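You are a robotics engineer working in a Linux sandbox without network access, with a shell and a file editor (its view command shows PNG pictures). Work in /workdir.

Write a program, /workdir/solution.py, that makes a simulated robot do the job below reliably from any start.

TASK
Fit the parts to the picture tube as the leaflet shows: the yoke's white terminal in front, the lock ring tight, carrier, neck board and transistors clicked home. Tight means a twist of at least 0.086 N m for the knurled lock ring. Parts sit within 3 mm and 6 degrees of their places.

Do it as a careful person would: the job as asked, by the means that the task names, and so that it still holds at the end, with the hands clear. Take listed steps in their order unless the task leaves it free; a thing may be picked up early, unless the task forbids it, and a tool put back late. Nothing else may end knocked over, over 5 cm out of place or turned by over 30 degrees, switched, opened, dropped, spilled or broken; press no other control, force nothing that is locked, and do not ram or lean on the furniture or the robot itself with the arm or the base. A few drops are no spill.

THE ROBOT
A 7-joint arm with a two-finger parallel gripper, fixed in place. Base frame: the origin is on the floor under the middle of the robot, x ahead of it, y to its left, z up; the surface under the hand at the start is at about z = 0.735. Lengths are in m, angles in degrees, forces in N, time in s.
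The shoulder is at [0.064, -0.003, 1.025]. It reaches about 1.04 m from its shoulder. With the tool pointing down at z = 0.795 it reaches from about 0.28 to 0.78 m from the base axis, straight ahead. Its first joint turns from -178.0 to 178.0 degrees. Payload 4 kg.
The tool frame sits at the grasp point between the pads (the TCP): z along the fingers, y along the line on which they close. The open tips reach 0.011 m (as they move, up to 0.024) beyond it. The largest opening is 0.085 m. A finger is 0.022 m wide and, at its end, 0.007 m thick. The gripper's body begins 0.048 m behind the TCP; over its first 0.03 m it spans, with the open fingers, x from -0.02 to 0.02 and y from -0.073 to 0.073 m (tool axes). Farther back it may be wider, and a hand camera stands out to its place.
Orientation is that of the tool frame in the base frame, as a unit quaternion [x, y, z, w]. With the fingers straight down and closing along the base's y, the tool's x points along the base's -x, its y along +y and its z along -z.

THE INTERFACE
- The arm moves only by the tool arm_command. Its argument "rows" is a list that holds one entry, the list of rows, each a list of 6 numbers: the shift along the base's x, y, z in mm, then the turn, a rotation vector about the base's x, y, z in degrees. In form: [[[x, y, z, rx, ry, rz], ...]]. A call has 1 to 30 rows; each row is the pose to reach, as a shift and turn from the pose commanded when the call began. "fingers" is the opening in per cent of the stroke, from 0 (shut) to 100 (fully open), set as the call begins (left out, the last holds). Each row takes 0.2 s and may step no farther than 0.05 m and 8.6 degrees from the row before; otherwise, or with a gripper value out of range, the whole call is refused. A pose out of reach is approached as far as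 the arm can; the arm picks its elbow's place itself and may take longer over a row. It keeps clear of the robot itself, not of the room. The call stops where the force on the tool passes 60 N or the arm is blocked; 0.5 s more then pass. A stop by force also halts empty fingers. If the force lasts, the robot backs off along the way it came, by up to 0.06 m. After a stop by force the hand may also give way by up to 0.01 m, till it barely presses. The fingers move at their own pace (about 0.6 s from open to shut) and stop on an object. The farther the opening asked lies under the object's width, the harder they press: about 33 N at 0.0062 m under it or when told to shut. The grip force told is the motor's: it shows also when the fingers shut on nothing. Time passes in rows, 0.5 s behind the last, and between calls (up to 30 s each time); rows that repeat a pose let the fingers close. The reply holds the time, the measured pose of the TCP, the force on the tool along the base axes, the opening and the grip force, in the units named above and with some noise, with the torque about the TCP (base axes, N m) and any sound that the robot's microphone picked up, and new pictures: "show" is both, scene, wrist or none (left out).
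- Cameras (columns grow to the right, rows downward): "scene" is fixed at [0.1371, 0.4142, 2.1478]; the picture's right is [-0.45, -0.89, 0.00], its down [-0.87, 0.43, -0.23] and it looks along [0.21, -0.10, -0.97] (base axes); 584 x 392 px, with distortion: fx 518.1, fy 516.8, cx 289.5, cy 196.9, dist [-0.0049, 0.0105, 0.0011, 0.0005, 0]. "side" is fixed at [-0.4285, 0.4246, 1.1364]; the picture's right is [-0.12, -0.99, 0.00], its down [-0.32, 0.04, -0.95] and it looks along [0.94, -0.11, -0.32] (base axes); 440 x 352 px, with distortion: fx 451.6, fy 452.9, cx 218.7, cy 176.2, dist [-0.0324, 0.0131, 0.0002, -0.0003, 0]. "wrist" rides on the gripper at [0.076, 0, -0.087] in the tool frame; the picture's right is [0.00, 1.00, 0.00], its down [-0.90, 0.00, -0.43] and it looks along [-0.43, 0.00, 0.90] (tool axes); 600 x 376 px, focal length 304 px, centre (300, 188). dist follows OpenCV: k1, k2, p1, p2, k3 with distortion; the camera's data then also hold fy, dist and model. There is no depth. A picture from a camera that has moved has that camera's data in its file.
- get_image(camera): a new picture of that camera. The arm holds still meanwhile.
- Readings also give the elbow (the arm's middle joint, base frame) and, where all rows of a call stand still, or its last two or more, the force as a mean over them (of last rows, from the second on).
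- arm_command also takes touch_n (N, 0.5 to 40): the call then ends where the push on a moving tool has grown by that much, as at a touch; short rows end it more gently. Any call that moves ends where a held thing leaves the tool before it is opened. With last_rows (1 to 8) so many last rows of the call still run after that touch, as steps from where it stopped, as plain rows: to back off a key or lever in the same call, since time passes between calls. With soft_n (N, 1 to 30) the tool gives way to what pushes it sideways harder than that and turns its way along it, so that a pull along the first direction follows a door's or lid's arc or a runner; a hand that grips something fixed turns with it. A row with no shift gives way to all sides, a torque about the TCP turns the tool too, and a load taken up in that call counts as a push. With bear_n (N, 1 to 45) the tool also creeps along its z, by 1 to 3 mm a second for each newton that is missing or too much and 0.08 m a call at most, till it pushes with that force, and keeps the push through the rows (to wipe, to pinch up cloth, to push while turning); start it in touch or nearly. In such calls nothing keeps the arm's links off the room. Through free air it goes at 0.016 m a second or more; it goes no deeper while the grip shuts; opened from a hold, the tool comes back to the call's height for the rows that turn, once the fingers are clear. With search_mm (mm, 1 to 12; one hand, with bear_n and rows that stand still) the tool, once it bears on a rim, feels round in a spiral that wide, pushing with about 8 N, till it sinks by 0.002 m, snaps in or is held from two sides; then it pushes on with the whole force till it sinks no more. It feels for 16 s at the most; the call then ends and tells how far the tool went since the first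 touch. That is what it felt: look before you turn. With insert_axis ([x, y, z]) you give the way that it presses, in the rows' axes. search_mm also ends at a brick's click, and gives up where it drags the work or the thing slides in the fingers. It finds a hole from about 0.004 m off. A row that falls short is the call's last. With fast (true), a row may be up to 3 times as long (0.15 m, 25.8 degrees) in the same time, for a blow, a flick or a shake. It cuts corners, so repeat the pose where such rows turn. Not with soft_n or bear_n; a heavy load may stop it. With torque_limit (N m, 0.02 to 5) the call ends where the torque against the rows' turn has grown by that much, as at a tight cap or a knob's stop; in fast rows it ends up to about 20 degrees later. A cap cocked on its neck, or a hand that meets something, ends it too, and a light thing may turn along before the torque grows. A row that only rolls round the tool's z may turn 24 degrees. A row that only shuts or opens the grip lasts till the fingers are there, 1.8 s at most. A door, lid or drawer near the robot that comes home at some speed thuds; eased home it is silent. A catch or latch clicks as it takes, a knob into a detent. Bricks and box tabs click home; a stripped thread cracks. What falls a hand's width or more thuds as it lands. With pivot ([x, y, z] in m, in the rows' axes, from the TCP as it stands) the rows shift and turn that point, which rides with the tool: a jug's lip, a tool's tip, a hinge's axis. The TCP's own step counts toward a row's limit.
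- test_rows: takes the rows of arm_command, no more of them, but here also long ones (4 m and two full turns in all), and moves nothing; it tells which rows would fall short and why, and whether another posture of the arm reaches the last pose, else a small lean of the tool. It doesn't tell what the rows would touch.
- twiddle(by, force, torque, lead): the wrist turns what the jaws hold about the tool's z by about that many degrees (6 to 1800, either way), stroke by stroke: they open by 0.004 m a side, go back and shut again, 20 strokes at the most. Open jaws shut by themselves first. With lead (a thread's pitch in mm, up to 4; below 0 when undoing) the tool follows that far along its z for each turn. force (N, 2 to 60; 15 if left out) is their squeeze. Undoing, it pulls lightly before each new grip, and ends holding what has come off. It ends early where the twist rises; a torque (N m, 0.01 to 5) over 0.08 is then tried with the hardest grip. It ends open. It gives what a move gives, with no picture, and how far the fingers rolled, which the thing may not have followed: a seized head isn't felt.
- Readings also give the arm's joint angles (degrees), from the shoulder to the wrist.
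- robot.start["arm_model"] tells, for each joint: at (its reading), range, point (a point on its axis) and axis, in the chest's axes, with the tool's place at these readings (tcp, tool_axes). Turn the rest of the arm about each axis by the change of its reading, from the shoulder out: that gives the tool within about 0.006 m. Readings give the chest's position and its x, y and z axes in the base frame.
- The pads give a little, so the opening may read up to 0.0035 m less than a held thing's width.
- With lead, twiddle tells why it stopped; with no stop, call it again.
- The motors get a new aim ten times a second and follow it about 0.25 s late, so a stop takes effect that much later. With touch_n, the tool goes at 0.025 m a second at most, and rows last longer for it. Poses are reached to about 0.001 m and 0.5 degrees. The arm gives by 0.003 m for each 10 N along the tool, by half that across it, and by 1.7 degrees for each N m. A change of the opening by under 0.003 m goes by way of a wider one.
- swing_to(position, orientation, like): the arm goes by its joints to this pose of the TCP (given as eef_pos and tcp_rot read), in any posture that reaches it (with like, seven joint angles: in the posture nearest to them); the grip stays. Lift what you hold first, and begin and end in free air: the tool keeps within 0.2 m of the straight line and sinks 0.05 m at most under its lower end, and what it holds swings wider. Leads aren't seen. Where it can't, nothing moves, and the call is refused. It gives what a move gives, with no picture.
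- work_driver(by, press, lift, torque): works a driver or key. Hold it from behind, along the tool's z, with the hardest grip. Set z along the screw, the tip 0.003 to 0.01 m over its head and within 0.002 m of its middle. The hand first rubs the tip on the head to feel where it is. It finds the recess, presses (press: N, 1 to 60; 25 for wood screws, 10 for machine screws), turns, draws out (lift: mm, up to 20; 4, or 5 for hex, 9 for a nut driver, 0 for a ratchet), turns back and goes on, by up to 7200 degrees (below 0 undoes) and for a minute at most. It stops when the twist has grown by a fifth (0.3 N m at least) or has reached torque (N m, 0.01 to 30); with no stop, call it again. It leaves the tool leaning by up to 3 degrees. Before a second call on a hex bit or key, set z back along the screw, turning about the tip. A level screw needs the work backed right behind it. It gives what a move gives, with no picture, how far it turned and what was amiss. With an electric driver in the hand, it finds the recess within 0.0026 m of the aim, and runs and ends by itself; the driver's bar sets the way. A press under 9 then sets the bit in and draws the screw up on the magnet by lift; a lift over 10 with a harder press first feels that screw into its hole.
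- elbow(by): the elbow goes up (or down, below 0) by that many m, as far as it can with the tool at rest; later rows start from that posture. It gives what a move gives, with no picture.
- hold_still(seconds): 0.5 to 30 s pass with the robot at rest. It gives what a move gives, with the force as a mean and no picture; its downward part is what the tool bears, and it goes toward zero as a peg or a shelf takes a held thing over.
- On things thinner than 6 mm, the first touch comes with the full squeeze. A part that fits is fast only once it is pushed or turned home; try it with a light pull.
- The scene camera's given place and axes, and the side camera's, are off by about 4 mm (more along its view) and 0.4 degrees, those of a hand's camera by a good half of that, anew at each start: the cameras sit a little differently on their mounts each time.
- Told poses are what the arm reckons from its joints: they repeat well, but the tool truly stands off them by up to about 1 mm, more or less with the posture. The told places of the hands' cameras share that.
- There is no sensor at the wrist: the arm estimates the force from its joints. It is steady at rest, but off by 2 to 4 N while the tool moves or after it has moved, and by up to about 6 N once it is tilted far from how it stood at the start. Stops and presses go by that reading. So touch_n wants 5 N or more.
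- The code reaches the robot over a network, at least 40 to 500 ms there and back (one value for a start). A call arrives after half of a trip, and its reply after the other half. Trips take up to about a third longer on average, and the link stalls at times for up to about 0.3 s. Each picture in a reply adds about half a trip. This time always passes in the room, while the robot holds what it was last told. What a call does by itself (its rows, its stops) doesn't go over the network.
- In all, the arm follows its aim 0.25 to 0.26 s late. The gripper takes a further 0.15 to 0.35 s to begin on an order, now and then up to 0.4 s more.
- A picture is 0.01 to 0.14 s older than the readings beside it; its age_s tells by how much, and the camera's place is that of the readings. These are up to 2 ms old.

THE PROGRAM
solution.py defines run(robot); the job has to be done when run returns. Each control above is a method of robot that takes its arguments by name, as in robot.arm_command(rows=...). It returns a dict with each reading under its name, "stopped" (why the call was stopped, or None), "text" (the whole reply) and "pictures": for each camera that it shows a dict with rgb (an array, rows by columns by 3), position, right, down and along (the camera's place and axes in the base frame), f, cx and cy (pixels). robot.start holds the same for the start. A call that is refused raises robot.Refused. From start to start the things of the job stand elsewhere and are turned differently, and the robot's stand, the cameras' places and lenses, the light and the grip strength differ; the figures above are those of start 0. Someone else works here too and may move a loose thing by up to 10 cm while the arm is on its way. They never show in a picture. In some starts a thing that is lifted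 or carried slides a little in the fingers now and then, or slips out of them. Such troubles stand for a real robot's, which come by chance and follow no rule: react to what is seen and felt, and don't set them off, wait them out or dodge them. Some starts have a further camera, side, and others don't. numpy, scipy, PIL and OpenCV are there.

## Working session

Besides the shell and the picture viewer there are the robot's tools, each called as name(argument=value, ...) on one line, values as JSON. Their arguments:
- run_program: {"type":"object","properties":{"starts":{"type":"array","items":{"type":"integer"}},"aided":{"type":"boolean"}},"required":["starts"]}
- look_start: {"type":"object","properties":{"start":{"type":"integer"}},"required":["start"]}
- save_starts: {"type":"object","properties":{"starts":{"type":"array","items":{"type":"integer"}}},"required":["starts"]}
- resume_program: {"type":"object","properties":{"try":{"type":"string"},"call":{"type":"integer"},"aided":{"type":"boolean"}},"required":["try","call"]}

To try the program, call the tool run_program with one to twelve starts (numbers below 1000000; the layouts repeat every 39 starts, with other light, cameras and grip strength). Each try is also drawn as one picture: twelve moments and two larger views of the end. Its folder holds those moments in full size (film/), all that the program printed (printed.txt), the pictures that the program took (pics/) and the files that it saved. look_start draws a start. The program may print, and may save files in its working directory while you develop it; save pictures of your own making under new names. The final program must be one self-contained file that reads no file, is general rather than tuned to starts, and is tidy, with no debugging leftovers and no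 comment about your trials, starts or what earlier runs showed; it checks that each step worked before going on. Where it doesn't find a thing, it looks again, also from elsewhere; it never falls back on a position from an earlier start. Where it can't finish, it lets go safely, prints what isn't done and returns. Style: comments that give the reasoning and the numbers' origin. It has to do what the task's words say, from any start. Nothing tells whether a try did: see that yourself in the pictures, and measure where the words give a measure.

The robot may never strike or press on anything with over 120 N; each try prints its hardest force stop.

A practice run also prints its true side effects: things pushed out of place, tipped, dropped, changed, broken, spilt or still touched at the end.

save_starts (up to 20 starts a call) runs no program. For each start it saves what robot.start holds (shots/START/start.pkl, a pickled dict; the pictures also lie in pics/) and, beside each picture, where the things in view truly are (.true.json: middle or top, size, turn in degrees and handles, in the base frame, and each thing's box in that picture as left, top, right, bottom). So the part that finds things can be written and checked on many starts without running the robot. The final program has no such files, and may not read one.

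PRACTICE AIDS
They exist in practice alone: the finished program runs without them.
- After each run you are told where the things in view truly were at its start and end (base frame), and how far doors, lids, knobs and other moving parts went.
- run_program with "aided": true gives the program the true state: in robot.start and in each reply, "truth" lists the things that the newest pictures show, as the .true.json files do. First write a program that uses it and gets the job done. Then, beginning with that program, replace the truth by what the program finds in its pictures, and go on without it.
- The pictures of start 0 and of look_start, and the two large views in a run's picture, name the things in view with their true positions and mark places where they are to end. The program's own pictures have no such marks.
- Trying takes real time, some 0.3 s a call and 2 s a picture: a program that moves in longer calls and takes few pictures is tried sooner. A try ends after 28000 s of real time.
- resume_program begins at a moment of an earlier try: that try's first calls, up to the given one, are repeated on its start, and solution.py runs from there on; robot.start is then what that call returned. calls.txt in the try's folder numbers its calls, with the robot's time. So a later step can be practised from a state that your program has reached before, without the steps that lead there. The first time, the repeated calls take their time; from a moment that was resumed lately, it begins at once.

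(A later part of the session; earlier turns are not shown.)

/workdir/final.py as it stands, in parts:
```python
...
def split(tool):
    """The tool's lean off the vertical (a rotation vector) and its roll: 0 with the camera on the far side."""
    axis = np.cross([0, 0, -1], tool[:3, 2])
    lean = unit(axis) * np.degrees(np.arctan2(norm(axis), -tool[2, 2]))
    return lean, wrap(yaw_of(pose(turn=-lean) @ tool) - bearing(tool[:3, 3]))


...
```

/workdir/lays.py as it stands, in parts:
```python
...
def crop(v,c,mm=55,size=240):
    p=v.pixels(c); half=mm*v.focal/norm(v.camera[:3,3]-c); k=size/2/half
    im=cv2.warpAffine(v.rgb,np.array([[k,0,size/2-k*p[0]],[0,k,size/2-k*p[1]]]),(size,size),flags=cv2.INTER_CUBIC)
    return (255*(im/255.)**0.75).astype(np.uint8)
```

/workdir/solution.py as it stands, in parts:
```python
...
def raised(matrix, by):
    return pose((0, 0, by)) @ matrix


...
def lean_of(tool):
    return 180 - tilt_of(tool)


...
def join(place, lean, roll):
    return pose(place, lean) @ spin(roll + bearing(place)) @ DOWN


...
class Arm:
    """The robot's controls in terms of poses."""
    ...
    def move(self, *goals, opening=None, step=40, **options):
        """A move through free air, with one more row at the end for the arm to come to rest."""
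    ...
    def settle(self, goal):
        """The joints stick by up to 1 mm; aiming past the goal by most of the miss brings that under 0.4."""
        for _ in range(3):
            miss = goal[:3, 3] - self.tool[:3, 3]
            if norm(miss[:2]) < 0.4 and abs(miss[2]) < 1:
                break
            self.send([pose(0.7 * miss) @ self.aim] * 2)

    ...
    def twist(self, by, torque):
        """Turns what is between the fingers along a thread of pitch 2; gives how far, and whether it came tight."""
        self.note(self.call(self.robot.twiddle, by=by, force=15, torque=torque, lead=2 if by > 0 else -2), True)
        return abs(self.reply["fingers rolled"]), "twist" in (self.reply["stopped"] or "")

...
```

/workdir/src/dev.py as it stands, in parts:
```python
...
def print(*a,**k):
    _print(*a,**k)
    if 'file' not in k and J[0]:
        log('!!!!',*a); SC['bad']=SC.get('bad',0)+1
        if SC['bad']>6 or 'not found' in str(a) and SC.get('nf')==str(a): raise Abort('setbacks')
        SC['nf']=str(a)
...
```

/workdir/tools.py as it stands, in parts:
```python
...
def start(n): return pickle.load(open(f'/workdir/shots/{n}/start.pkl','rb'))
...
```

```bash
cd /workdir && sed -n 262,426p src/50_job*
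```

```text
    def look_at(self, part, guess, views):
        """The part's place from close views, of which the last is new; None if the part is not there."""
        for reach in (10, 50):
            place, score = self.find(views[-1:], part, guess, reach, part.tilts)
            if score > LIKELY + 0.05 * (reach > 10):
                break
        else:
            return None
        starts = [place]
        if norm((moved(place, part.shape.middle) - moved(guess, part.shape.middle))[:2]) > 15:
            del views[:-1]  # it has been moved since
            self.strays.add(part)
        elif len(views) > 1:  # the earlier views' estimate is the surer one, unless the two are far apart
            starts = [guess] if alike(guess, place) else [guess, place]
        # Unless it stands as laid out, it takes two sides to tell its height and tilt.
        if len(views) == 1 and not as_laid_out(part, place):
            self.another_view(views, place[:3, 3])
        if len(views) > 1:
            place, score = max((self.find(views, part, start, 6, part.tilts) for start in starts), key=itemgetter(1))
        return self.find_mark(part, place, views) if score > LIKELY else None

    def in_hand(self, view, part):
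        """Measures how the part sits in the fingers; it may have slid along them, or turned or nodded between them."""
        shape, others, expected = part.shape, self.scenery(), view.tool @ self.held
        shifts = grid(steps(4, 0.5), steps(2, 0.5), [0]) @ view.tool[:3, :3].T
        starts = [expected, *scan([view], shape, [expected], shifts, 0.5, others)]
        place, score = best_fit([view], shape, starts, part.spread(1, 0.3, 1, 2), others)
        # Slides are reckoned from the grip, so that errors do not add up.
        pads = view.tool @ pose((0, 0, fingertip(self.width) - 4))
        origin = view.tool @ self.gripped @ spin(yaw_of(inv(self.gripped) @ self.held) * bool(part.marked))
        seeds = [pads @ pose(turn=(0, nod, 0)) @ inv(pads) @ origin @ spin(yaw)
                 for nod in steps(24, 6) for yaw in (steps(12, 6) if part.angular else [0])]
        shifts = grid(steps(6, 1), steps(2, 1), np.arange(-3, 9)) @ view.tool[:3, :3].T
        starts = scan([view], shape, seeds, shifts, 1, others)
        slid, worth = best_fit([view], shape, starts[:3], part.spread(2, 2, 5, 8), others)
        # One view tells little about depth, least of a small part, so a slide or a nod must fit clearly better.
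        if worth > score + 3.5 / shape.size:
            place, score = slid, worth
        if part.marked and mark_of(view, shape, place, others)[1].sum() > 7:
            place, _ = best_turn([view], part, place, 30, others)
        if score > LIKELY:
            self.held = inv(view.tool) @ place
        return score > LIKELY

    def on_tube(self, part, views, least):
        """The part's place on its seat or stuck above it; None if it is not there."""
        shape, seat, others = part.shape, self.seat(part), self.scenery()
        place, score = best_fit(views, shape, [seat], part.spread(0.5, 0.5, 1, 3), others)
        seeds = [seat @ spin(yaw) for yaw in (steps(24, 6) if part.angular else [0])]
        shifts = grid([0], [0], np.arange(0, self.entry(part) - part.seat[2] + 2))
        starts = scan(views[-1:], shape, seeds, shifts, 1, others)
        stuck, worth = best_fit(views, shape, starts[:2], part.spread(1, 2, 5, 8), others)
        if worth > score + 0.1:
            place, score = stuck, worth
        return self.find_mark(part, place, views) if score > least else None

    def inspect(self, part, lift=0, least=LIKELY):
        """Looks for the part on the tube and notes its place there; tells whether it is this far over its seat."""
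        height, views = max(NECK_TOP, part.seat[2] + part.shape.high[2]) + 36, []
        self.places.pop(part, None)
        # The first look is at the lug or tab head on, or past the neck at the terminal; a second settles any doubt.
        for heading in (0, 60) if part.shape in (YOKE, CLAMP) else (90, 30):
            views.append(self.look_from(self.over(*part.seat[:2], height, heading), opening=70))
            self.track(views[-1], [(part.shape, raised(self.seat(part), lift))])
            if (place := self.on_tube(part, views, least)) is None:
                self.strays.add(part)
                return False
            goal = raised(self.seat(part), lift)
            off = inv(goal) @ place
            # The task allows 3 and 6 degrees; the rest is left for the picture's own error.
            level = norm(off[:3, 3]) < 2.2 and tilt_of(off) < 4
            self.places[part] = goal @ spin(yaw_of(off)) if level else place
            if level and abs(wrap(yaw_of(off), part.period or 1)) < 4.5:
                return True
        return False

    # ---- planning

    def landing(self, part, held, width, target, period):
        """The tool's pose from which a part so held is left on a target; None if the hand has no room there.

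        Any turn of its period will do; the one it was laid out in comes first, unless the hand must roll far for it.
        Where the palm would meet the neck or the fingertips the ring below, it is let go early and slides the rest.
        """
        aloft = target[2, 3] > ALOFT
        way_down = self.entry(part) + 12 - target[2, 3] if aloft else 50
        tools = [target @ spin(turn) @ inv(held) for turn in range(0, 360, period or 15)]
        first = tools[0]
        tools.sort(key=lambda tool: abs(split(tool)[1]) - 120 * (aloft and tool is first))
        tools = [tool for tool in tools if reachable(tool) and reachable(raised(tool, way_down))]
        tools = tools[:3] if aloft else tools  # round the neck there is the same room on all sides
        fingers = pose((0, held[1, 3], 0))  # they are wherever the part is, up to 2 off the hand's middle
        for drop, tool in product(np.arange(0, 0.5 if part.clicks else 12, 0.5), tools):
            if self.clear(raised(tool @ fingers, drop), [width], part):
                return raised(tool, drop)
        return None

    def plan(self, part, place):
        """The best way to grip the part at this place; None if there is none."""
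        best, threaded = None, self.threaded(part, place)
        for cost, cover, grip, lean, tips, aside in ways_to_hold(part):
            if best and cost + LEAN_COST * abs(lean) >= best.cost:
                break
            held = inv(hold(grip, lean, tips, aside))
            tool = place @ inv(held)
            cost += LEAN_COST * max(abs(lean), lean_of(tool)) + norm(turn_of(tool @ inv(self.arm.aim))) / 15
            cost += 40 * abs(tool[2, 1])  # fingers that do not close on the level push the part before they have it
            cost += sum(30 * alike(tool, bad) for bad in self.shunned)
            if (not best or cost < best.cost) and not pinches(part, held, grip) \
                    and reachable(tool) and reachable(raised(tool, 20)) \
                    and self.clear(tool, [grip.width, grip.width + SPARE], part):
                # A grip that will not do on the tube costs a second one.  The hand can undo 45 of the fingers'
                # slant to the part's axis as it sets the part down; the rest has to come about by toppling.
                slant = lean_of(inv(held))
                direct = (slant < 21 or part.angular) and (threaded or self.landing(
                    part, held, grip.width, self.rest(part), part.period) is not None)
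                cost += 0 if direct else 40 + max(slant - 45, 0) * 1.2
                if not best or cost < best.cost:
                    best = Plan(cost, tool, grip.width, cover, direct)
        return best

    def room(self, part, spots):
        """How far spots on the mat are from all else that stands there."""
        return np.min([shape.gap(moved(inv(place), spots)) for shape, place, _ in self.obstacles(part)
                       if shape not in (MAT_SHAPE, TABLE)], 0)

    def drawbacks(self, part, spots):
        """How badly spots suit a loose part, which wants 80 of room, 50 of mat and 400 to 580 to the shoulder."""
        far = np.abs(norm((spots - SHOULDER)[:, :2], axis=1) - 490)
        room, edge = self.room(part, spots), outside(MAT_SHAPE, self.mat, spots)
        return np.maximum([2 * (80 - room), 2 * (edge + 50), far - 90], 0).sum(0)

    def free_spots(self, part):
        """Spots on the mat for a loose part, best first."""
        spots = moved(self.mat, grid(steps(380, 20), steps(140, 20), [MAT]))
        return spots[np.argsort(self.drawbacks(part, spots) + norm(spots - self.arm.aim[:3, 3], axis=1) / 20)]

    def resting_places(self, part):
        """Where to leave the held part, best first, with the period of each place."""
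        if part in self.homes:
            yield self.homes[part], part.period
        spots = self.free_spots(part)
        x, y, _ = moved(inv(self.held), (0.1, 0, -HAND))
        facing = spin(-np.degrees(np.arctan2(y, x)))  # this puts the wrist on the part's +x side

        def tipped(spot, turn, tilt):
            """The part on a spot, tipped so as to raise the wrist, which is this far round from the far side."""
            attitude = spin(bearing(spot) + turn) @ pose(turn=(0, -tilt, 0)) @ facing
            return pose(spot - [*moved(attitude, part.shape.middle)[:2], part.shape.foot(attitude)]) @ attitude

        if part.stands:  # failing upright, as near to it as the hand allows: let go there, it rights itself
            yield from ((pose(spot), 0) for spot in spots[:10])
            yield from ((tipped(spot, turn, tilt), 360)
                        for tilt, spot, turn in product(range(10, 140, 5), spots[:9:3], (180, 135, -135, 90, -90)))
            return
        # It has to lie with its top to where a leaning hand can take it for the tube.
        for spot, turn in product(spots[:40:4], (70, -70, 0, 110, -110)):
            if (plan := self.plan(part, tipped(spot, turn, 90))) and plan.direct:
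                yield from ((tipped(spot, turn, tilt), 360) for tilt in (90, 75, 105, 60, 120))

    # ---- handling

    def hover(self, part, place, tool):
        """A pose above a grip, square to its closing axis, with the fingertips over all that stands round."""
        top = self.entry(part) + 30 if self.threaded(part, place) else ALOFT
```

```bash
cd /workdir && cat > tmp/mont.py <<'E'
import sys,cv2,numpy as np
cols=int(sys.argv[1]); crop=eval(sys.argv[2]); sc=float(sys.argv[3])
ims=[]
for a in sys.argv[4:]:
    run,ks=a.split(':')
    for k in ks.split(','):
        im=cv2.imread(f'runs/{run}/pics/{int(k):03d}_wrist.png')
        if crop: im=im[crop[1]:crop[3],crop[0]:crop[2]]
        im=cv2.resize(im,None,fx=sc,fy=sc,interpolation=cv2.INTER_CUBIC)
        cv2.putText(im,f'{run[-4:]}:{k}',(4,18),0,0.6,(0,255,255),2); ims.append(im)
while len(ims)%cols: ims.append(np.zeros_like(ims[0]))
cv2.imwrite('tmp/o.png',np.vstack([np.hstack(ims[i:i+cols]) for i in range(0,len(ims),cols)]))
E
./py tmp/mont.py 3 "(200,100,400,300)" 2.3 043_start1008:205,211,219,290,316,353; ls runs/043_start1008/pics | head -5; cat runs/043_start1008/pics/290_wrist.json; ls runs/043_start1009/pics | grep png | tail -24 | tr '\n' ' '
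```

```text
000_scene.json
000_scene.png
000_side.json
000_side.png
000_wrist.json
{"position": [0.5566, 0.334, 1.0727], "right": [0.6959, -0.7181, -0.0034], "down": [-0.6467, -0.6287, 0.4318], "along": [-0.3122, -0.2983, -0.902], "f": 304.3, "cx": 300.0, "cy": 188.0, "age_s": 0.083}192_wrist.png 198_wrist.png 204_wrist.png 207_wrist.png 208_wrist.png 216_wrist.png 219_wrist.png 223_wrist.png 224_wrist.png 230_wrist.png 236_wrist.png 273_wrist.png 274_wrist.png 279_wrist.png 289_wrist.png 290_wrist.png 295_wrist.png 303_wrist.png 305_wrist.png 310_wrist.png 317_wrist.png 318_wrist.png 326_wrist.png 334_wrist.png 
```

View /workdir/tmp/o.png

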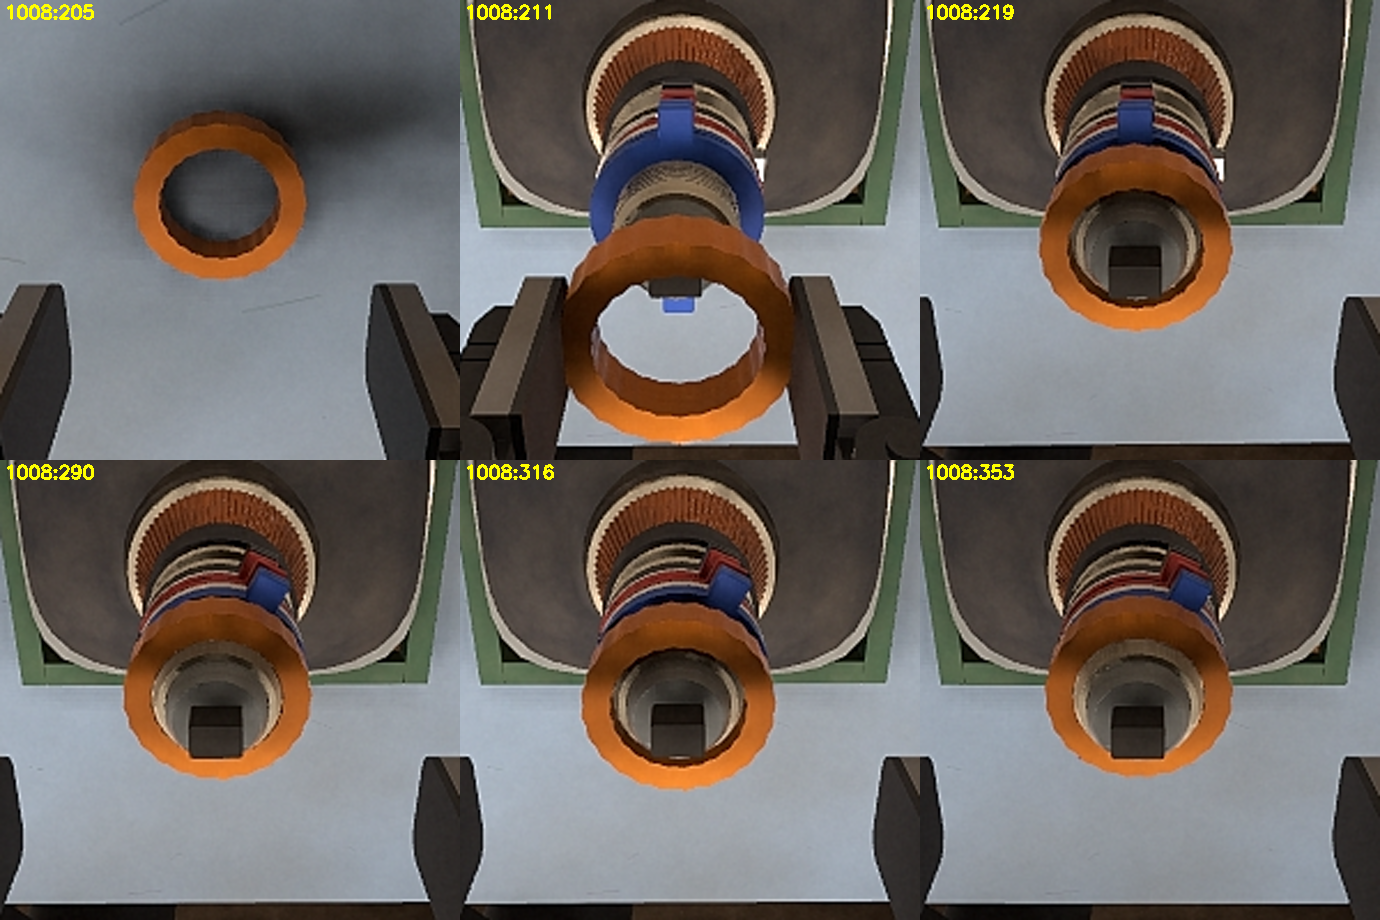

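```bash
cd /workdir && cp solution.py tmp/final_043.py && cat resume.py; cat src/dev*; cat lg.sh; cat build.sh
```

```text
# ./py resume.py RUN n_fitted : dev solution that goes on from a resumed moment with the part n lost
from dv import *
import sys,subprocess
run,n=sys.argv[1],int(sys.argv[2]); V=rec3(run); truth,mat,tube=pickle.load(open(f'runs/{run}/rec.pkl','rb'))[:3]
v=[v for v in V if v.n==n][0]
subprocess.run(['./build.sh','dev'])
A=lambda m:f'np.array({np.asarray(m).tolist()})'
open('solution.py','a').write(f'''

def _run(robot):
    job=Job(robot); job.mat,job.tube,job.leaflet={A(mat)},{A(v.tube)},{A(find_leaflet(V[:8],mat))}
    job.arm.lens.offset,job.arm.lens.mat_colour={A(v.lens.offset)},{A(v.lens.mat_colour)}
    SC['fix']={A(v.fix)}; job.fitted=job.parts[:{n}]; job.width=12; job.strays.add(job.parts[{n}])
    job.install(job.parts[{n}]); job.leave()
''')


# ===== development only =====
import pickle, sys, time, builtins, traceback
np.set_printoptions(suppress=True,precision=1,linewidth=200)
REC=[]; LOG=open('log.txt','w'); J=[None]; T0=time.time()
DROP={}; FRAC=(0.1,0.95); SEED=0  # DROPS
EXER=[]; FIT=[]
class Abort(BaseException): pass
def log(*a): print(f"{J[0].arm.reply['t']:6.1f}",*a,file=LOG,flush=True)
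def _tpose(t):
    P=pose((*np.array(t['centre'][:2])*1000,t['foot_top_z'][0]*1000),(0,0,t['yaw']))
    if 'clamp' in t['name']: P=P@pose((-3.6,0,0))
    if 'tube' in t['name']: P[2,3]=0
    return P
def _err(part,place):
    job=J[0]; T=[t for t in job.arm.reply.get('truth') or [] if all(w in t['name'] for w in part.name.split()) and (part.name!='yoke' or 'clamp' not in t['name'])]
    if not T or place is None or 'fix' not in SC: return ''
    t=min(T,key=lambda t:norm((_tpose(t)-place)[:3,3])); d=SC['fix']@_tpose(t)
    return f"ERR{(place-d)[:3,3]@job.tube[:3,:3]} y{wrap(yaw_of(inv(d)@place),part.period or 1):.1f} truetilt {t['tilt']}"
def _rel(place,to=None):
    if place is None: return None
    d=inv(J[0].tube if to is None else to)@place
    return f"{d[:3,3]} y{yaw_of(d):.1f} t{tilt_of(d):.1f}"
_view=Arm.view
def view(self):
    v=_view(self); job=J[0]; f=sys._getframe(1)
    if f.f_code.co_name=='look_from': f=f.f_back
    if f.f_code.co_name=='<listcomp>': f=f.f_back
    REC.append((f.f_code.co_name,self.reply['pictures']['wrist'],self.tool,self.opening,self.reply.get('truth'),self.lens.offset.copy(),self.lens.mat_colour.copy(),
      dict(n=len(job.fitted),tube=job.tube,held=job.held,width=job.width,place=job.places.get(job.parts[min(15,len(job.fitted))]),gripped=job.gripped)))
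    return v
Arm.view=view
_note=Arm.note
def note(self,reply,adrift):
    _note(self,reply,adrift)
    if J[0]:
        for l in reply['text'].split('\n'):
            if l.startswith(('heard','fingers rolled')) or 'out of reach' in l or 'first touch' in l: log('     >',l[:200])
        if reply['stopped']: log('     > STOP',reply['stopped'][:70].replace('stopped in ',''),'w',round(self.opening,1),'F',reply['ft_force'],'at',moved(inv(J[0].tube),self.tool[:3,3]))
        if reply['t']>6000 or time.time()-T0>3000: raise Abort('time')
Arm.note=note
def wrapm(cls,name,after):
    f=getattr(cls,name)
    def g(self,*a,**k):
        t=time.process_time(); r=f(self,*a,**k); SC['dt']=time.process_time()-t; after(self,r,*a,**k); return r
    setattr(cls,name,g)
SC={}
_bf=best_fit
def best_fit(views,shape,starts,spread,others=()):
    r=_bf(views,shape,starts,spread,others); SC.setdefault('s',[]).append(round(float(r[1]),2)); return r
def scores():
    return SC.pop('s',[])[-6:]
_loc=locate
def locate(views,part,guess,reach,*a):
    r=_loc(views,part,guess,reach,*a)
    if reach!=30: log(f'  locate#{len(REC)-1}',len(views),reach,_rel(r[0]),round(r[1],2),scores(),_err(part,r[0]))
    else: scores()
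    return r
def _fix(s,r):
    if s.robot.start.get('truth'): SC['fix']=s.tube@inv(_tpose(s.robot.start['truth'][0]))
    log('begun: mat',_rel(s.mat),'leaflet',_rel(s.leaflet,s.mat))
wrapm(Job,'begin',_fix)
_bt=best_turn
def best_turn(views,part,place,half,others):
    r=_bt(views,part,place,half,others)
    if sys._getframe(1).f_code.co_name!='consider': log('    turn',len(views),round(yaw_of(inv(place)@r[0])),'lead',round(r[1],1))
    return r
wrapm(Job,'take_stock',lambda s,r,*a:log('stock: missing',[p.name for p in s.parts[len(s.fitted):] if p not in s.places],f"{SC['dt']:.0f}s"))
wrapm(Job,'plan',lambda s,r,p,place:sys._getframe(2).f_code.co_name=='close_in' and (SC.update(plan=r) or True) and log('  plan',r and (f"{'' if r.direct else 'INDIRECT '}c{r.cost:.0f} w{r.width} lean {lean_of(r.tool):.0f} roll {split(r.tool)[1]:.0f} inpart {_rel(r.tool@DOWN,place)}"),f"{SC['dt']:.1f}s"))
def _fetched(s,r,p):
    log('  fetched w',round(s.arm.opening,1),'J',np.round(s.arm.reply['joint angles']).astype(int))
    if 'rng' not in SC:
        SC['rng']=np.random.default_rng(int(s.arm.lens.offset[0,3]**2*1e6)+SEED); SC['drop']={q:SC['rng'].uniform(*FRAC) for q in s.parts if SC['rng'].random()<next((v for k,v in DROP.items() if k in q.name),DROP.get('*',0))}
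    if p in SC['drop']:
        f=SC['drop'].pop(p); a=at_least(s.arm.aim,HIGH); t=s.landing(p,s.held,s.width,s.rest(p),p.period); b=at_least(s.over(0,0,HIGH) if t is None else t,HIGH)
        R=route(a,[b]); k=max(0,int(f*len(R))-2)
        s.arm.send(route(s.arm.aim,[a])+R[:k]); s.arm.send((R[k:k+4]+R[-1:])[:4],fingers=min(100,(s.width+15)/.85)); log('  DROPPED',round(f,2),_rel(s.arm.tool)); s.arm.set_fingers(0)
        raise Setback('dropped on purpose')
wrapm(Job,'fetch',_fetched)
def _felt(s,r,shift,*a):
    if not r and abs((s.tool-s.aim)[2,3])>1.3: log('    lag',(s.tool-s.aim)[:3,3],'shift',np.array(shift,float))
wrapm(Arm,'feel',_felt)
wrapm(Job,'set_down',lambda s,r,p:log('  set down',_rel(s.places.get(p))))
wrapm(Job,'drag',lambda s,r,p,pl:log('  dragged',_rel(s.places.get(p))))
wrapm(Arm,'swing',lambda s,r,p:log('  swing J',np.round(s.reply['joint angles']).astype(int)))
_ih=Job.in_hand
def in_hand(s,view,p):
    old=s.held; r=_ih(s,view,p); d=inv(old)@s.held
    log(f'  in_hand#{len(REC)-1}',r,'change',(s.held-old)[:3,3],f'y{yaw_of(d):.1f} t{tilt_of(d):.1f}',scores(),_err(p,view.tool@s.held)); return r
Job.in_hand=in_hand
_tr=Job.track
def track(s,view,others=()):
    old=s.tube; scores(); _tr(s,view,others)
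    sc=scores()
    if s.tube is not old or sc[-1]<0.5: log('    track',_rel(s.tube,old),sc)
Job.track=track
wrapm(Job,'inspect',lambda s,r,p,*g:log(f'  inspect#{len(REC)-1}',r,_rel(s.places[p],s.seat(p)) if p in s.places else None,scores(),_err(p,s.places.get(p))))
_rl=Job.release
def release(s,p):
    log('  release w',round(s.arm.opening,1),'at',s.held is not None and _rel(s.arm.tool@s.held,s.seat(p)) or '-','F',s.arm.reply['ft_force']); _rl(s,p)
Job.release=release
_in=Job.install
def install(s,p):
    log('==',p.name); SC['bad']=0
    rng=np.random.default_rng(int(s.arm.lens.offset[0,3]**2*1e6)+SEED+len(s.fitted))
    for k in range(next((n for name,n in EXER if name==p.name),0)+1 if EXER else 0):
        SC['bad']=0; t0=time.time()
        for attempt in range(6):
            try:
                if s.held is not None and s.arm.opening<s.width-7: s.held=None; s.release(p)
                if s.held is None: s.fetch(p)
                if SC['plan'].direct: break
                s.deliver(p)
            except Setback as e:
                log('!!!!',p.name,e); s.strays.add(p)
                if 'not found' in str(e): break
        ok=s.held is not None
        if k: log('#### RESULT',p.name,ok,'attempts',attempt+1,f'{time.time()-t0:.0f}s'); _print('RESULT',p.name,ok,attempt+1)
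        if not ok:
            s.parts.remove(p); return
        if k==dict(EXER)[p.name]: break
        x=(-1 if p.holder and not p.clicks else 1)*rng.uniform(115,250); y=rng.uniform(-60,50)
        tool=within_reach(join(moved(s.tube,(x,y,rng.uniform(860,960))),spin(rng.uniform(0,360))[:3,0]*rng.uniform(0,45),rng.uniform(-60,60)))
        if reachable(tool): s.travel(tool)
        else: s.travel(s.over(x,y,1030))
        s.arm.set_fingers(s.width+15); s.held=None; s.strays.add(p); s.arm.move(raised(s.arm.aim,20)); log('  DROPPED at',_rel(s.arm.tool))
    if EXER and p.name not in FIT:
        if s.held is not None: s.set_down(p)
        s.parts.remove(p); s.parts.append(p); return
    _in(s,p)
Job.install=install
_init=Job.__init__
def init(s,robot):
    _init(s,robot); J[0]=s
    if EXER:
        first=[next(p for p in s.parts if p.name==name) for name,_ in EXER]; s.parts=first+[p for p in s.parts if p not in first]; SC['todo']=first
Job.__init__=init
_print=print
def print(*a,**k):
    _print(*a,**k)
    if 'file' not in k and J[0]:
        log('!!!!',*a); SC['bad']=SC.get('bad',0)+1
        if SC['bad']>6 or 'not found' in str(a) and SC.get('nf')==str(a): raise Abort('setbacks')
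        SC['nf']=str(a)
_run=run
def run(robot):
    try:
        if EXER:
            job=Job(robot); job.begin()
            for p in SC['todo']:
                try: job.install(p)
                except Setback as e: _print('STOP',e); break
            job.leave()
        else: _run(robot)
    except Abort as e: _print('ABORT',e)
    finally:
        log('end; real',round(time.time()-T0))
        pickle.dump((robot.start.get('truth'),J[0].mat,J[0].tube,REC),open('rec.pkl','wb'))
#!/bin/bash
# condensed log: only what is unusual
for d in "$@"; do echo "### $d"; python - $d <<'P'
import sys,re
L=open(f'/workdir/runs/{sys.argv[1]}/log.txt').read().split('\n'); cur=''
for l in L:
    l=re.sub(r'\s+',' ',l).replace('truetilt','T').replace('[ ','[').replace('stopped in row','row').replace('the force on the tool changed by as much as was ask','touch').strip()
    if '==' in l: cur=l; continue
    odd='!!!!' in l or 'False' in l or 'STOP' in l and 'twist' not in l or 'thud' in l or 'out of reach' in l or 'survey' in l and '[]' not in l or 'first touch' in l or 'None' in l
    m=re.search(r'ERR\[([^\]]*)\] y(\S+)',l)
    if m:
        e=[abs(float(x)) for x in m[1].split()]
        odd|=max(e[:2])>2.1 or e[2]>1.7 or abs(float(m[2]))>2.6
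    m=re.search(r'change \[([^\]]*)\] y(\S+) t(\S+)',l)
    if m: odd|=max(abs(float(x)) for x in m[1].split())>2.4 or abs(float(m[2]))>4 or float(m[3])>4
    m=re.search(r'lean (\d+)',l)
    if m: odd|=int(m[1])>14
    if odd:
        if cur: print(cur); cur=''
        print('  ',l[:150])
print('  end',L[-2][:30])
P
done
#!/bin/bash
cd /workdir
cat src/[0-9]*.py > final.py
if [ "$1" = dev ]; then cat final.py src/dev.py > solution.py; elif [ "$1" = final ]; then cp final.py solution.py; fi
python -c "import final"
```

```bash
cd /workdir && ls runs | tail -40 | tr '\n' ' '; ls runs/035_start*/ | head -12; grep -h -A12 -i "twiddle" runs/035_start100/log*.txt 2>/dev/null | head -10
```

```text
032_start124 032_start136 033_start118 033_start119 034_start120 034_start126 035_start157 035_start160 035_start163 035_start171 035_start175 035_start179 035_start185 035_start190 036_start179 037_start179 038_start179 039_start179 040_start196 040_start198 040_start202 040_start204 040_start209 040_start213 040_start217 040_start221 041_start204 042_start204 043_start1001 043_start1002 043_start1003 043_start1004 043_start1005 043_start1006 043_start1007 043_start1008 043_start1009 043_start1010 043_start1011 043_start1012 runs/035_start157/:
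calls.txt
film
film.png
log.txt
pics
printed.txt
rec.pkl
solution.py

runs/035_start160/:
calls.txt
```

```bash
cd /workdir && cp tmp/final_043.py solution.py && cat >> solution.py <<'E'


def run(robot):
    arm = Arm(robot); L=open('log.txt','w')
    def tr(tag):
        r=robot.get_image(camera="scene"); r2=robot.get_image(camera="wrist")
        T={}
        for t in (r.get('truth') or [])+(r2.get('truth') or []):
            if any(w in t['name'] for w in ('yoke','carrier','lock','blue mag')): T[t['name']]=(t['foot_top_z'],t['yaw'],t['tilt'],t['centre'][:2])
        print(tag,T,file=L,flush=True)
    tr('start'); print(robot.start['text'],file=L)
    seated=raised(arm.tool,-6); seated=join(seated[:3,3],(0,0,0),90); height=6
    for k in range(9):
        tool=raised(seated,np.clip(height,0,6))
        if k: arm.move(tool); arm.settle(tool)
        turned,stopped=arm.twist(180,0.2); height-=turned/180
        print(k,arm.reply['text'],file=L); tr(k)
        if stopped and turned<15: break
E
grep -h "twist\|rolled" runs/035_start157/log.txt runs/035_start160/log.txt | cut -c1-220
```

```text
 523.4      > fingers rolled: 180.0
 541.4      > fingers rolled: 180.0
 559.9      > fingers rolled: 180.0
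 577.0      > fingers rolled: 180.0
 594.0      > fingers rolled: 180.0
 613.9      > fingers rolled: 180.0
 633.2      > fingers rolled: 2.0
 633.2      > STOP the twist at the wrist rose to the torque asked for w 60.1 F [2.2, -1.3, 0.9] at [ -0.3  -1.3 948.5]
 638.9      > fingers rolled: 180.0
 656.9      > fingers rolled: 180.0
 678.9      > fingers rolled: 180.0
 699.8      > fingers rolled: 180.0
 721.8      > fingers rolled: 180.0
 744.4      > fingers rolled: 180.0
 766.9      > fingers rolled: 12.0
 766.9      > STOP the twist at the wrist rose to the torque asked for w 60.1 F [0.2, 0.0, -2.9] at [ -0.4   1.  948.7]
```

resume_program(try="043_start1008", call=191, aided=true)

```text
start 1008: the program ran to its end; ended at 741 s after 61 calls; force stops 0; side effects: none; picture: runs/044_start1008/film.png
truly, at the start (base frame, m): picture tube middle [0.5, 0.281, 0.848], turned -45.0 degrees; deflection yoke middle [0.572, 0.093, 0.769], turned -80.0 degrees; yoke clamp middle [0.814, 0.126, 0.751], turned -59.0 degrees; black magnet ring middle [0.307, 0.526, 0.765], turned -45.0 degrees; black magnet ring middle [0.292, 0.413, 0.765], turned -45.0 degrees; white spacer ring middle [0.194, 0.513, 0.765], turned -45.0 degrees; red magnet ring middle [0.406, 0.427, 0.765], turned -45.0 degrees; red magnet ring middle [0.243, 0.463, 0.765], turned -45.0 degrees; white spacer ring middle [0.356, 0.476, 0.765], turned -45.0 degrees; blue magnet ring middle [0.341, 0.363, 0.765], turned -45.0 degrees; blue magnet ring middle [0.258, 0.576, 0.765], turned -45.0 degrees; ring carrier middle [0.645, 0.048, 0.767], turned -45.0 degrees; knurled lock ring middle [0.723, 0.142, 0.751], turned -167.0 degrees; neck board middle [0.788, 0.052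, 0.757], turned -45.0 degrees; red gun transistor middle [0.733, -0.002, 0.765], turned -45.0 degrees; green gun transistor middle [0.679, -0.055, 0.765], turned -45.0 degrees
truly, at the end (base frame, m): picture tube middle [0.5, 0.281, 0.848], turned -45.0 degrees; deflection yoke middle [0.5, 0.281, 0.861], turned -47.0 degrees; yoke clamp middle [0.5, 0.277, 0.889], turned -83.0 degrees; black magnet ring middle [0.5, 0.281, 0.899], turned -62.0 degrees; black magnet ring middle [0.5, 0.281, 0.902], turned -62.0 degrees; white spacer ring middle [0.5, 0.281, 0.905], turned -62.0 degrees; red magnet ring middle [0.5, 0.28, 0.911], turned -65.0 degrees; red magnet ring middle [0.5, 0.281, 0.908], turned -62.0 degrees; white spacer ring middle [0.5, 0.281, 0.914], turned -64.0 degrees; blue magnet ring middle [0.5, 0.281, 0.917], turned -64.0 degrees; blue magnet ring middle [0.5, 0.281, 0.92], turned -63.0 degrees; ring carrier middle [0.5, 0.281, 0.915], turned -62.0 degrees; knurled lock ring middle [0.5, 0.281, 0.93], turned 16.0 degrees; neck board middle [0.788, 0.052, 0.757], turned -45.0 degrees; red gun transistor middle [0.733, -0.002, 0.765], turned -45.0 degrees; green gun transistor middle [0.679, -0.055, 0.765], turned -45.0 degrees
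```

```bash
cd /workdir && grep -v "^joint\|^elbow\|^chest\|^tcp_rot\|picture\|^t:" runs/044_start1008/log.txt | sed "s/deflection //; s/knurled //; s/'//g" | cut -c1-420
```

```text
start {yoke: ([0.838, 0.884], -47.0, 0, [0.5, 0.281]), yoke clamp: ([0.884, 0.894], -46.0, 0, [0.503, 0.278]), blue magnet ring: ([0.919, 0.922], -45.0, 0, [0.5, 0.281]), ring carrier: ([0.894, 0.936], -46.0, 0, [0.5, 0.281]), lock ring: ([0.928, 0.938], -169.0, 0, [0.5, 0.281])}
eef_pos: [0.5009, 0.2804, 0.9546]
ft_force: [-1.0, 0.8, -0.4]
ft_torque: [-0.19, 0.07, 0.16]
width: 0.0545
finger_force: 0.1
0 t: 581.9
eef_pos: [0.4993, 0.2809, 0.9538]
ft_force: [-1.4, -0.7, -0.2]
mean force: [-1.3, -0.13, -0.29]
ft_torque: [0.11, -0.25, 0.12]
width: 0.0608
finger_force: 0.1
heard: pop
fingers rolled: 180.0
strokes: 2
0 {yoke: ([0.838, 0.884], -47.0, 0, [0.5, 0.281]), yoke clamp: ([0.884, 0.894], -49.0, 0, [0.502, 0.278]), blue magnet ring: ([0.918, 0.921], -175.0, 0, [0.5, 0.281]), ring carrier: ([0.894, 0.936], -175.0, 0, [0.5, 0.281]), lock ring: ([0.927, 0.937], 11.0, 0, [0.5, 0.281])}
1 t: 602.7
eef_pos: [0.4996, 0.2806, 0.9535]
ft_force: [-1.8, 0.1, -0.6]
mean force: [-1.89, 0.44, -0.41]
ft_torque: [-0.08, -0.05, 0.14]
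width: 0.0603
finger_force: 0.0
fingers rolled: 180.0
strokes: 2
1 {yoke: ([0.838, 0.884], -47.0, 0, [0.5, 0.281]), yoke clamp: ([0.884, 0.894], -50.0, 0, [0.502, 0.278]), blue magnet ring: ([0.918, 0.921], 74.0, 0, [0.5, 0.281]), ring carrier: ([0.894, 0.936], 74.0, 0, [0.5, 0.281]), lock ring: ([0.927, 0.937], -168.0, 0, [0.5, 0.281])}
2 t: 623.5
eef_pos: [0.499, 0.2813, 0.9521]
ft_force: [-0.9, -0.8, -0.1]
mean force: [-0.76, -0.78, -0.04]
ft_torque: [0.1, -0.16, 0.01]
width: 0.0603
finger_force: 0.0
fingers rolled: 180.0
strokes: 2
2 {yoke: ([0.838, 0.884], -47.0, 0, [0.5, 0.281]), yoke clamp: ([0.884, 0.894], -56.0, 0, [0.501, 0.278]), blue magnet ring: ([0.918, 0.921], -43.0, 0, [0.499, 0.281]), ring carrier: ([0.894, 0.936], -43.0, 0, [0.5, 0.281]), lock ring: ([0.927, 0.937], 12.0, 0, [0.5, 0.281])}
3 t: 644.6
eef_pos: [0.4991, 0.2814, 0.9515]
ft_force: [-1.8, 0.2, -0.5]
mean force: [-1.78, 0.15, -0.29]
ft_torque: [-0.08, -0.15, 0.11]
width: 0.0603
finger_force: 0.1
fingers rolled: 180.0
strokes: 2
3 {yoke: ([0.838, 0.884], -47.0, 0, [0.5, 0.281]), yoke clamp: ([0.884, 0.894], -59.0, 0, [0.502, 0.278]), blue magnet ring: ([0.918, 0.921], -163.0, 0, [0.5, 0.28]), ring carrier: ([0.894, 0.936], -163.0, 0, [0.5, 0.281]), lock ring: ([0.926, 0.936], -166.0, 0, [0.5, 0.281])}
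4 t: 663.4
eef_pos: [0.5001, 0.2814, 0.9509]
ft_force: [-1.8, -0.1, -0.4]
mean force: [-1.83, -0.24, -0.5]
ft_torque: [0.08, -0.21, 0.2]
width: 0.0601
finger_force: 0.1
fingers rolled: 180.0
strokes: 2
4 {yoke: ([0.838, 0.884], -47.0, 0, [0.5, 0.281]), yoke clamp: ([0.884, 0.894], -64.0, 0, [0.502, 0.277]), blue magnet ring: ([0.918, 0.921], 71.0, 0, [0.5, 0.28]), ring carrier: ([0.894, 0.936], 72.0, 0, [0.5, 0.281]), lock ring: ([0.926, 0.936], 14.0, 0, [0.5, 0.281])}
5 t: 680.9
eef_pos: [0.4991, 0.2815, 0.9487]
ft_force: [-1.2, 0.4, 0.5]
mean force: [-1.04, 0.67, 0.8]
ft_torque: [-0.21, -0.01, 0.17]
width: 0.0601
finger_force: 0.1
fingers rolled: 180.0
strokes: 2
5 {yoke: ([0.838, 0.884], -47.0, 0, [0.5, 0.281]), yoke clamp: ([0.884, 0.894], -66.0, 0, [0.502, 0.277]), blue magnet ring: ([0.918, 0.921], -58.0, 0, [0.5, 0.28]), ring carrier: ([0.894, 0.936], -58.0, 0, [0.5, 0.28]), lock ring: ([0.926, 0.936], -165.0, 0, [0.5, 0.28])}
6 t: 698.7
eef_pos: [0.4999, 0.2806, 0.9484]
ft_force: [-1.6, -0.4, -0.8]
mean force: [-1.86, -0.24, -0.3]
ft_torque: [-0.15, -0.21, 0.15]
width: 0.0601
finger_force: 0.0
fingers rolled: 180.0
strokes: 2
6 {yoke: ([0.838, 0.884], -47.0, 0, [0.5, 0.281]), yoke clamp: ([0.884, 0.894], -78.0, 0, [0.501, 0.277]), blue magnet ring: ([0.918, 0.921], -176.0, 0, [0.5, 0.28]), ring carrier: ([0.894, 0.936], -175.0, 0, [0.5, 0.281]), lock ring: ([0.925, 0.935], 15.0, 0, [0.5, 0.281])}
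7 t: 719.6
eef_pos: [0.4998, 0.2813, 0.9487]
ft_force: [-2.2, 0.9, -0.3]
mean force: [-2.22, 0.78, -0.2]
ft_torque: [-0.36, -0.17, 0.03]
width: 0.0603
finger_force: 0.1
fingers rolled: 180.0
strokes: 2
7 {yoke: ([0.838, 0.884], -47.0, 0, [0.5, 0.281]), yoke clamp: ([0.884, 0.894], -80.0, 0, [0.501, 0.277]), blue magnet ring: ([0.918, 0.921], 69.0, 0, [0.501, 0.281]), ring carrier: ([0.894, 0.936], 70.0, 0, [0.5, 0.281]), lock ring: ([0.925, 0.935], -164.0, 0, [0.5, 0.281])}
8 t: 740.5
eef_pos: [0.4999, 0.2811, 0.9481]
ft_force: [-1.5, -0.4, 0.6]
mean force: [-1.4, -0.3, 0.88]
ft_torque: [0.04, -0.18, 0.08]
width: 0.0603
finger_force: 0.1
fingers rolled: 180.0
strokes: 2
8 {yoke: ([0.838, 0.884], -47.0, 0, [0.5, 0.281]), yoke clamp: ([0.884, 0.894], -83.0, 0, [0.5, 0.277]), blue magnet ring: ([0.918, 0.921], -63.0, 0, [0.5, 0.281]), ring carrier: ([0.894, 0.936], -62.0, 0, [0.5, 0.281]), lock ring: ([0.925, 0.935], 16.0, 0, [0.5, 0.281])}
```

```bash
cd /workdir && grep -l "pop" runs/*/log.txt runs/*/printed.txt 2>/dev/null; grep -h -B3 -A1 "pop" runs/0[0-3]*/log.txt runs/04[0-2]*/log.txt | cut -c1-200 | head -40; echo; grep -h -o "heard.*" runs/*/log.txt | sort | uniq -c | sort -rn | head; echo; for f in runs/0[23]*/log.txt runs/040*/log.txt; do n=$(grep -c "fingers rolled" $f); [ $n -gt 0 ] && echo -n "$n "; done
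```

```text
runs/018_start69/log.txt
runs/024_start75/log.txt
runs/044_start1008/log.txt
runs/036_start179/printed.txt
1717.3   plan w12 lean 15 roll 13 inpart [-9.2  0.  41.3] y-0.0 t15.0
1750.5   locate#168 10 [  0.9 -84.1 740.6] y-90.7 t29.3 0.14 [0.07, 0.07, 0.32, 0.04] ERR[-250.5  -19.4   -5.4] y-28.2 truetilt 90
1750.5   locate#168 50 [  22.  -128.1  752. ] y-179.5 t0.0 0.0 [0.0, 0.05, 0.01, 0.01] ERR[-229.3  -63.4    6. ] y63.0 truetilt 90
1759.4      > heard: pop
1767.7 survey: missing []
--
 831.4   in_hand#74 True change [ 0.1 -0.1 -0. ] y-0.1 t0.1 [0.67, 0.67] ERR[-0.2  0.2  0.7] y-0.1 truetilt 0
 834.0   in_hand#75 True change [-0.1  0.2  0. ] y0.0 t0.0 [0.66, 0.66] ERR[-0.2  0.1  0.7] y-0.1 truetilt 0
 836.7   in_hand#76 True change [-0. -0. -0.] y0.0 t0.0 [0.67, 0.67] ERR[-0.3  0.2  0.8] y-0.1 truetilt 0
 848.0      > heard: pop
 848.0   in_hand#77 False change [0. 0. 0.] y0.0 t0.0 [0.11, 0.22] ERR[  0.3   0.2 -11.3] y0.3 truetilt 1

    205 heard: snap
    132 heard: thud
      3 heard: thud, thud
      3 heard: pop
      2 heard: thud, thud, thud

5 4 4 4 4 4 4 4 4 4 4 4 4 4 7 7 7 7 7 7 7 7 7 7 7 7 7 7 7 7 7 
```

```bash
cd /workdir && sed -n '/== carrier/,/== black/p;/== lock/,/== neck/p' runs/035_start157/log.txt | cut -c1-200; ls runs | head -30 | tr '\n' ' '
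```

```text
 144.2 == carrier
 144.2   plan c0 w28.8 lean 0 roll -54 inpart [-0.   0.  50.8] y-45.0 t0.0 0.1s
 149.0   locate#17 1 10 [268.5 -59.7 746.2] y44.8 t0.0 0.67 [0.67] ERR[ 0.5 -1.   0.2] y-0.2 truetilt 0
 149.0   plan c0 w28.8 lean 0 roll -55 inpart [-0.   0.  50.8] y-45.0 t0.0 0.1s
 157.8   fetched w 28.9 J [ 18  46  16  82 -14  54 -44]
 163.2   in_hand#18 True change [0.9 0.  0.1] y0.0 t0.2 [0.59, 0.58] ERR[-0.5  0.1  0.4] y-0.1 truetilt 0
 173.4      > heard: snap
 173.4      > STOP row 30: the force on the tool changed by as much as was ask w 28.9 F [3.4, -0.9, 2.6] at [  0.   -1.7 946.2]
 174.6     lag [0.  0.  4.3] shift [ 0.   0.  -4.3]
 174.6   release w 28.9 at [0.2 0.3 0.3] y134.9 t0.1 F [1.5, -1.5, 9.3]
 178.9   inspect#19 True [-0.  0. -0.] y-0.0 t0.0 [0.52, 0.52] ERR[-0.  0. -0.] y-0.0 truetilt 0
 178.9 == black magnet ring
 468.1 == lock ring
 468.1   plan c0 w42 lean 0 roll 30 inpart [ 0.  -0.  24.6] y45.0 t0.0 0.1s
 472.8   locate#50 1 10 [268.   45.3 746. ] y44.8 t0.0 0.76 [0.76] ERR[ 0.  -0.7 -0. ] y-0.2 truetilt 0
 472.8   plan c0 w42 lean 0 roll 30 inpart [ 0.   0.  24.6] y45.0 t0.0 0.1s
 483.8   fetched w 42.0 J [14 59 -3 58  3 63 29]
 488.0   in_hand#51 True change [-0.1 -0.1 -0. ] y-0.0 t0.8 [0.61, 0.62] ERR[-0.  -0.7  0.4] y0.1 truetilt 0
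 493.7   release w 42.0 at [0.  0.3 6.3] y45.1 t0.1 F [2.1, -3.1, 2.9]
 498.2   inspect#52 True [-0.  0.  6.] y0.0 t0.0 [0.32, 0.78] ERR[-0.  0. -0.] y0.0 truetilt 0
 523.4      > fingers rolled: 180.0
 541.4      > fingers rolled: 180.0
 559.9      > fingers rolled: 180.0
 577.0      > fingers rolled: 180.0
 594.0      > fingers rolled: 180.0
 613.9      > fingers rolled: 180.0
 633.2      > fingers rolled: 2.0
 633.2      > STOP the twist at the wrist rose to the torque asked for w 60.1 F [2.2, -1.3, 0.9] at [ -0.3  -1.3 948.5]
 633.2   release w 60.1 at - F [2.2, -1.3, 0.9]
 641.6   inspect#53 True [-0.  0.  0.] y0.0 t0.0 [0.77, 0.77] ERR[-0.  0. -0.] y0.0 truetilt 0
 641.6 == neck board
003_start5 004_start5 005_start5 006_start5 007_start5 008_start5 009_start5 010_start0 010_start1 010_start11 010_start12 010_start2 010_start20 010_start3 010_start8 011_start15 011_start28 011_start29 011_start6 012_start12 013_start10 013_start11 013_start13 013_start19 013_start23 013_start27 013_start29 013_start32 013_start36 013_start4 
```

```bash
cd /workdir && cat > tmp/exp_head.py <<'E'


def run(robot):
    arm = Arm(robot); L=open('log.txt','w')
    def st(tag,pic=True):
        r=arm.reply; s=f"{tag}: pos {np.round(arm.tool[:3,3],1)} lean {lean_of(arm.tool):.1f} F {r['ft_force']} T {r['ft_torque']} w {arm.opening:.1f} ff {r['finger_force']} {r['stopped'] or ''} "+' '.join(l for l in r['text'].splitlines() if l.startswith(('heard','fingers rolled','strokes')))
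        if pic:
            r2=robot.get_image(camera="wrist")
            for t in (r2.get('truth') or []):
                if any(w in t['name'] for w in ('clamp','carrier','lock')): s+=f" | {t['name'].split()[-2]} {t['foot_top_z'][0]} {t['yaw']} t{t['tilt']}"
        print(s,file=L,flush=True)
    st('start')
    body(robot,arm,st)

E
mk(){ cat tmp/final_043.py tmp/exp_head.py > solution.py; cat >> solution.py; }
mk <<'E'
def body(robot,arm,st):
    for k in range(6):
        arm.twist(15,0.2); st(f'tw{k}')
    arm.twist(90,0.2); st('tw90')
    arm.twist(90,0.2); st('tw90')
E
grep -B14 "pop" runs/024_start75/log.txt | cut -c1-170; grep -B3 -A3 "pop" runs/036_start179/printed.txt | cut -c1-200
```

```text
 783.7     track [ 2.4  0.8 -0. ] y0.1 t0.0 [0.78]
 787.5   inspect#69 False [ 0.1 -0.7  0.2] y-0.2 t0.1 [0.73, 0.73] ERR[-0.3 -0.   0.2] y-0.2 truetilt 0
 787.5 !!!! neck board: it does not sit right
 793.7   swing J [25 22 -7 72  2 85 14]
 793.7   plan c6 w52 lean 0 roll -76 inpart [ 0.   0.  24.6] y0.0 t0.0 0.0s
 808.5   fetched w 52.1 J [ 37  33  11  76  -6  72 -71]
 809.6   in_hand#70 True change [-0.1  1.6 -0.4] y-0.5 t0.4 [0.66, 0.67] ERR[-0.4 -0.1  0.6] y-0.3 truetilt 0
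 809.6     track [ 0.5 -0.7  0. ] y-0.1 t0.0 [0.85]
 817.6   in_hand#71 True change [ 0.1  0.1 -0.2] y-0.0 t0.2 [0.66, 0.67] ERR[-0.3 -0.   0.8] y-0.2 truetilt 0
 820.3   in_hand#72 True change [ 0.1 -0.  -0.1] y0.0 t0.1 [0.67, 0.67] ERR[-0.3 -0.   0.8] y-0.2 truetilt 0
 823.1   in_hand#73 True change [ 0.  0. -0.] y0.0 t0.0 [0.67, 0.67] ERR[-0.2 -0.   0.8] y-0.2 truetilt 0
 831.4   in_hand#74 True change [ 0.1 -0.1 -0. ] y-0.1 t0.1 [0.67, 0.67] ERR[-0.2  0.2  0.7] y-0.1 truetilt 0
 834.0   in_hand#75 True change [-0.1  0.2  0. ] y0.0 t0.0 [0.66, 0.66] ERR[-0.2  0.1  0.7] y-0.1 truetilt 0
 836.7   in_hand#76 True change [-0. -0. -0.] y0.0 t0.0 [0.67, 0.67] ERR[-0.3  0.2  0.8] y-0.1 truetilt 0
 848.0      > heard: pop
start [501.3 -48.3 991.4] F [-0.3, 2.2, -2.6] w 12.0 stopped in row 12: the force on the tool changed by as much as was asked; the commanded pose now lies on the row's line, as far along as the tool g
push25 [501.  -48.6 989.5] F [-0.4, 3.6, 10.6] w 12.0 None [] [([0.501, -0.048, 0.968], [0.955, 0.98])]
back [501.2 -48.4 992.1] F [1.6, -1.0, -1.5] w 12.0 None [] [([0.501, -0.048, 0.971], [0.958, 0.984])]
pull8 [500.7 -49.  998.7] F [-0.4, -0.9, -1.3] w 12.0 None ['heard: pop'] [([0.501, -0.049, 0.977], [0.964, 0.99])]
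back [501.2 -49.2 994.5] F [0.9, 0.3, 2.7] w 12.0 None [] [([0.501, -0.049, 0.972], [0.96, 0.985])]
bear15 [501.1 -48.3 989.3] F [-2.1, 1.2, 14.1] w 12.0 None ['heard: snap'] [([0.501, -0.048, 0.967], [0.955, 0.98])]
wiggle(1.5, 0) [501.3 -48.3 989.3] F [-3.6, -0.3, 14.6] w 12.0 None [] [([0.501, -0.048, 0.967], [0.955, 0.98])]
```

resume_program(try="043_start1008", call=191, aided=true)

```text
start 1008: the program ran to its end; ended at 622 s after 17 calls; force stops 0; side effects: none; picture: runs/045_start1008/film.png
truly, at the start (base frame, m): picture tube middle [0.5, 0.281, 0.848], turned -45.0 degrees; deflection yoke middle [0.572, 0.093, 0.769], turned -80.0 degrees; yoke clamp middle [0.814, 0.126, 0.751], turned -59.0 degrees; black magnet ring middle [0.307, 0.526, 0.765], turned -45.0 degrees; black magnet ring middle [0.292, 0.413, 0.765], turned -45.0 degrees; white spacer ring middle [0.194, 0.513, 0.765], turned -45.0 degrees; red magnet ring middle [0.406, 0.427, 0.765], turned -45.0 degrees; red magnet ring middle [0.243, 0.463, 0.765], turned -45.0 degrees; white spacer ring middle [0.356, 0.476, 0.765], turned -45.0 degrees; blue magnet ring middle [0.341, 0.363, 0.765], turned -45.0 degrees; blue magnet ring middle [0.258, 0.576, 0.765], turned -45.0 degrees; ring carrier middle [0.645, 0.048, 0.767], turned -45.0 degrees; knurled lock ring middle [0.723, 0.142, 0.751], turned -167.0 degrees; neck board middle [0.788, 0.052, 0.757], turned -45.0 degrees; red gun transistor middle [0.733, -0.002, 0.765], turned -45.0 degrees; green gun transistor middle [0.679, -0.055, 0.765], turned -45.0 degrees
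truly, at the end (base frame, m): picture tube middle [0.5, 0.281, 0.848], turned -45.0 degrees; deflection yoke middle [0.5, 0.281, 0.861], turned -47.0 degrees; yoke clamp middle [0.503, 0.278, 0.889], turned -51.0 degrees; black magnet ring middle [0.5, 0.28, 0.899], turned 98.0 degrees; black magnet ring middle [0.5, 0.28, 0.902], turned 98.0 degrees; white spacer ring middle [0.5, 0.28, 0.905], turned 98.0 degrees; red magnet ring middle [0.5, 0.28, 0.911], turned 99.0 degrees; red magnet ring middle [0.5, 0.281, 0.908], turned 99.0 degrees; white spacer ring middle [0.5, 0.28, 0.914], turned 100.0 degrees; blue magnet ring middle [0.5, 0.28, 0.917], turned 100.0 degrees; blue magnet ring middle [0.5, 0.28, 0.92], turned 100.0 degrees; ring carrier middle [0.5, 0.28, 0.915], turned 98.0 degrees; knurled lock ring middle [0.5, 0.28, 0.932], turned -80.0 degrees; neck board middle [0.788, 0.052, 0.757], turned -45.0 degrees; red gun transistor middle [0.733, -0.002, 0.765], turned -45.0 degrees; green gun transistor middle [0.679, -0.055, 0.765], turned -45.0 degrees
```

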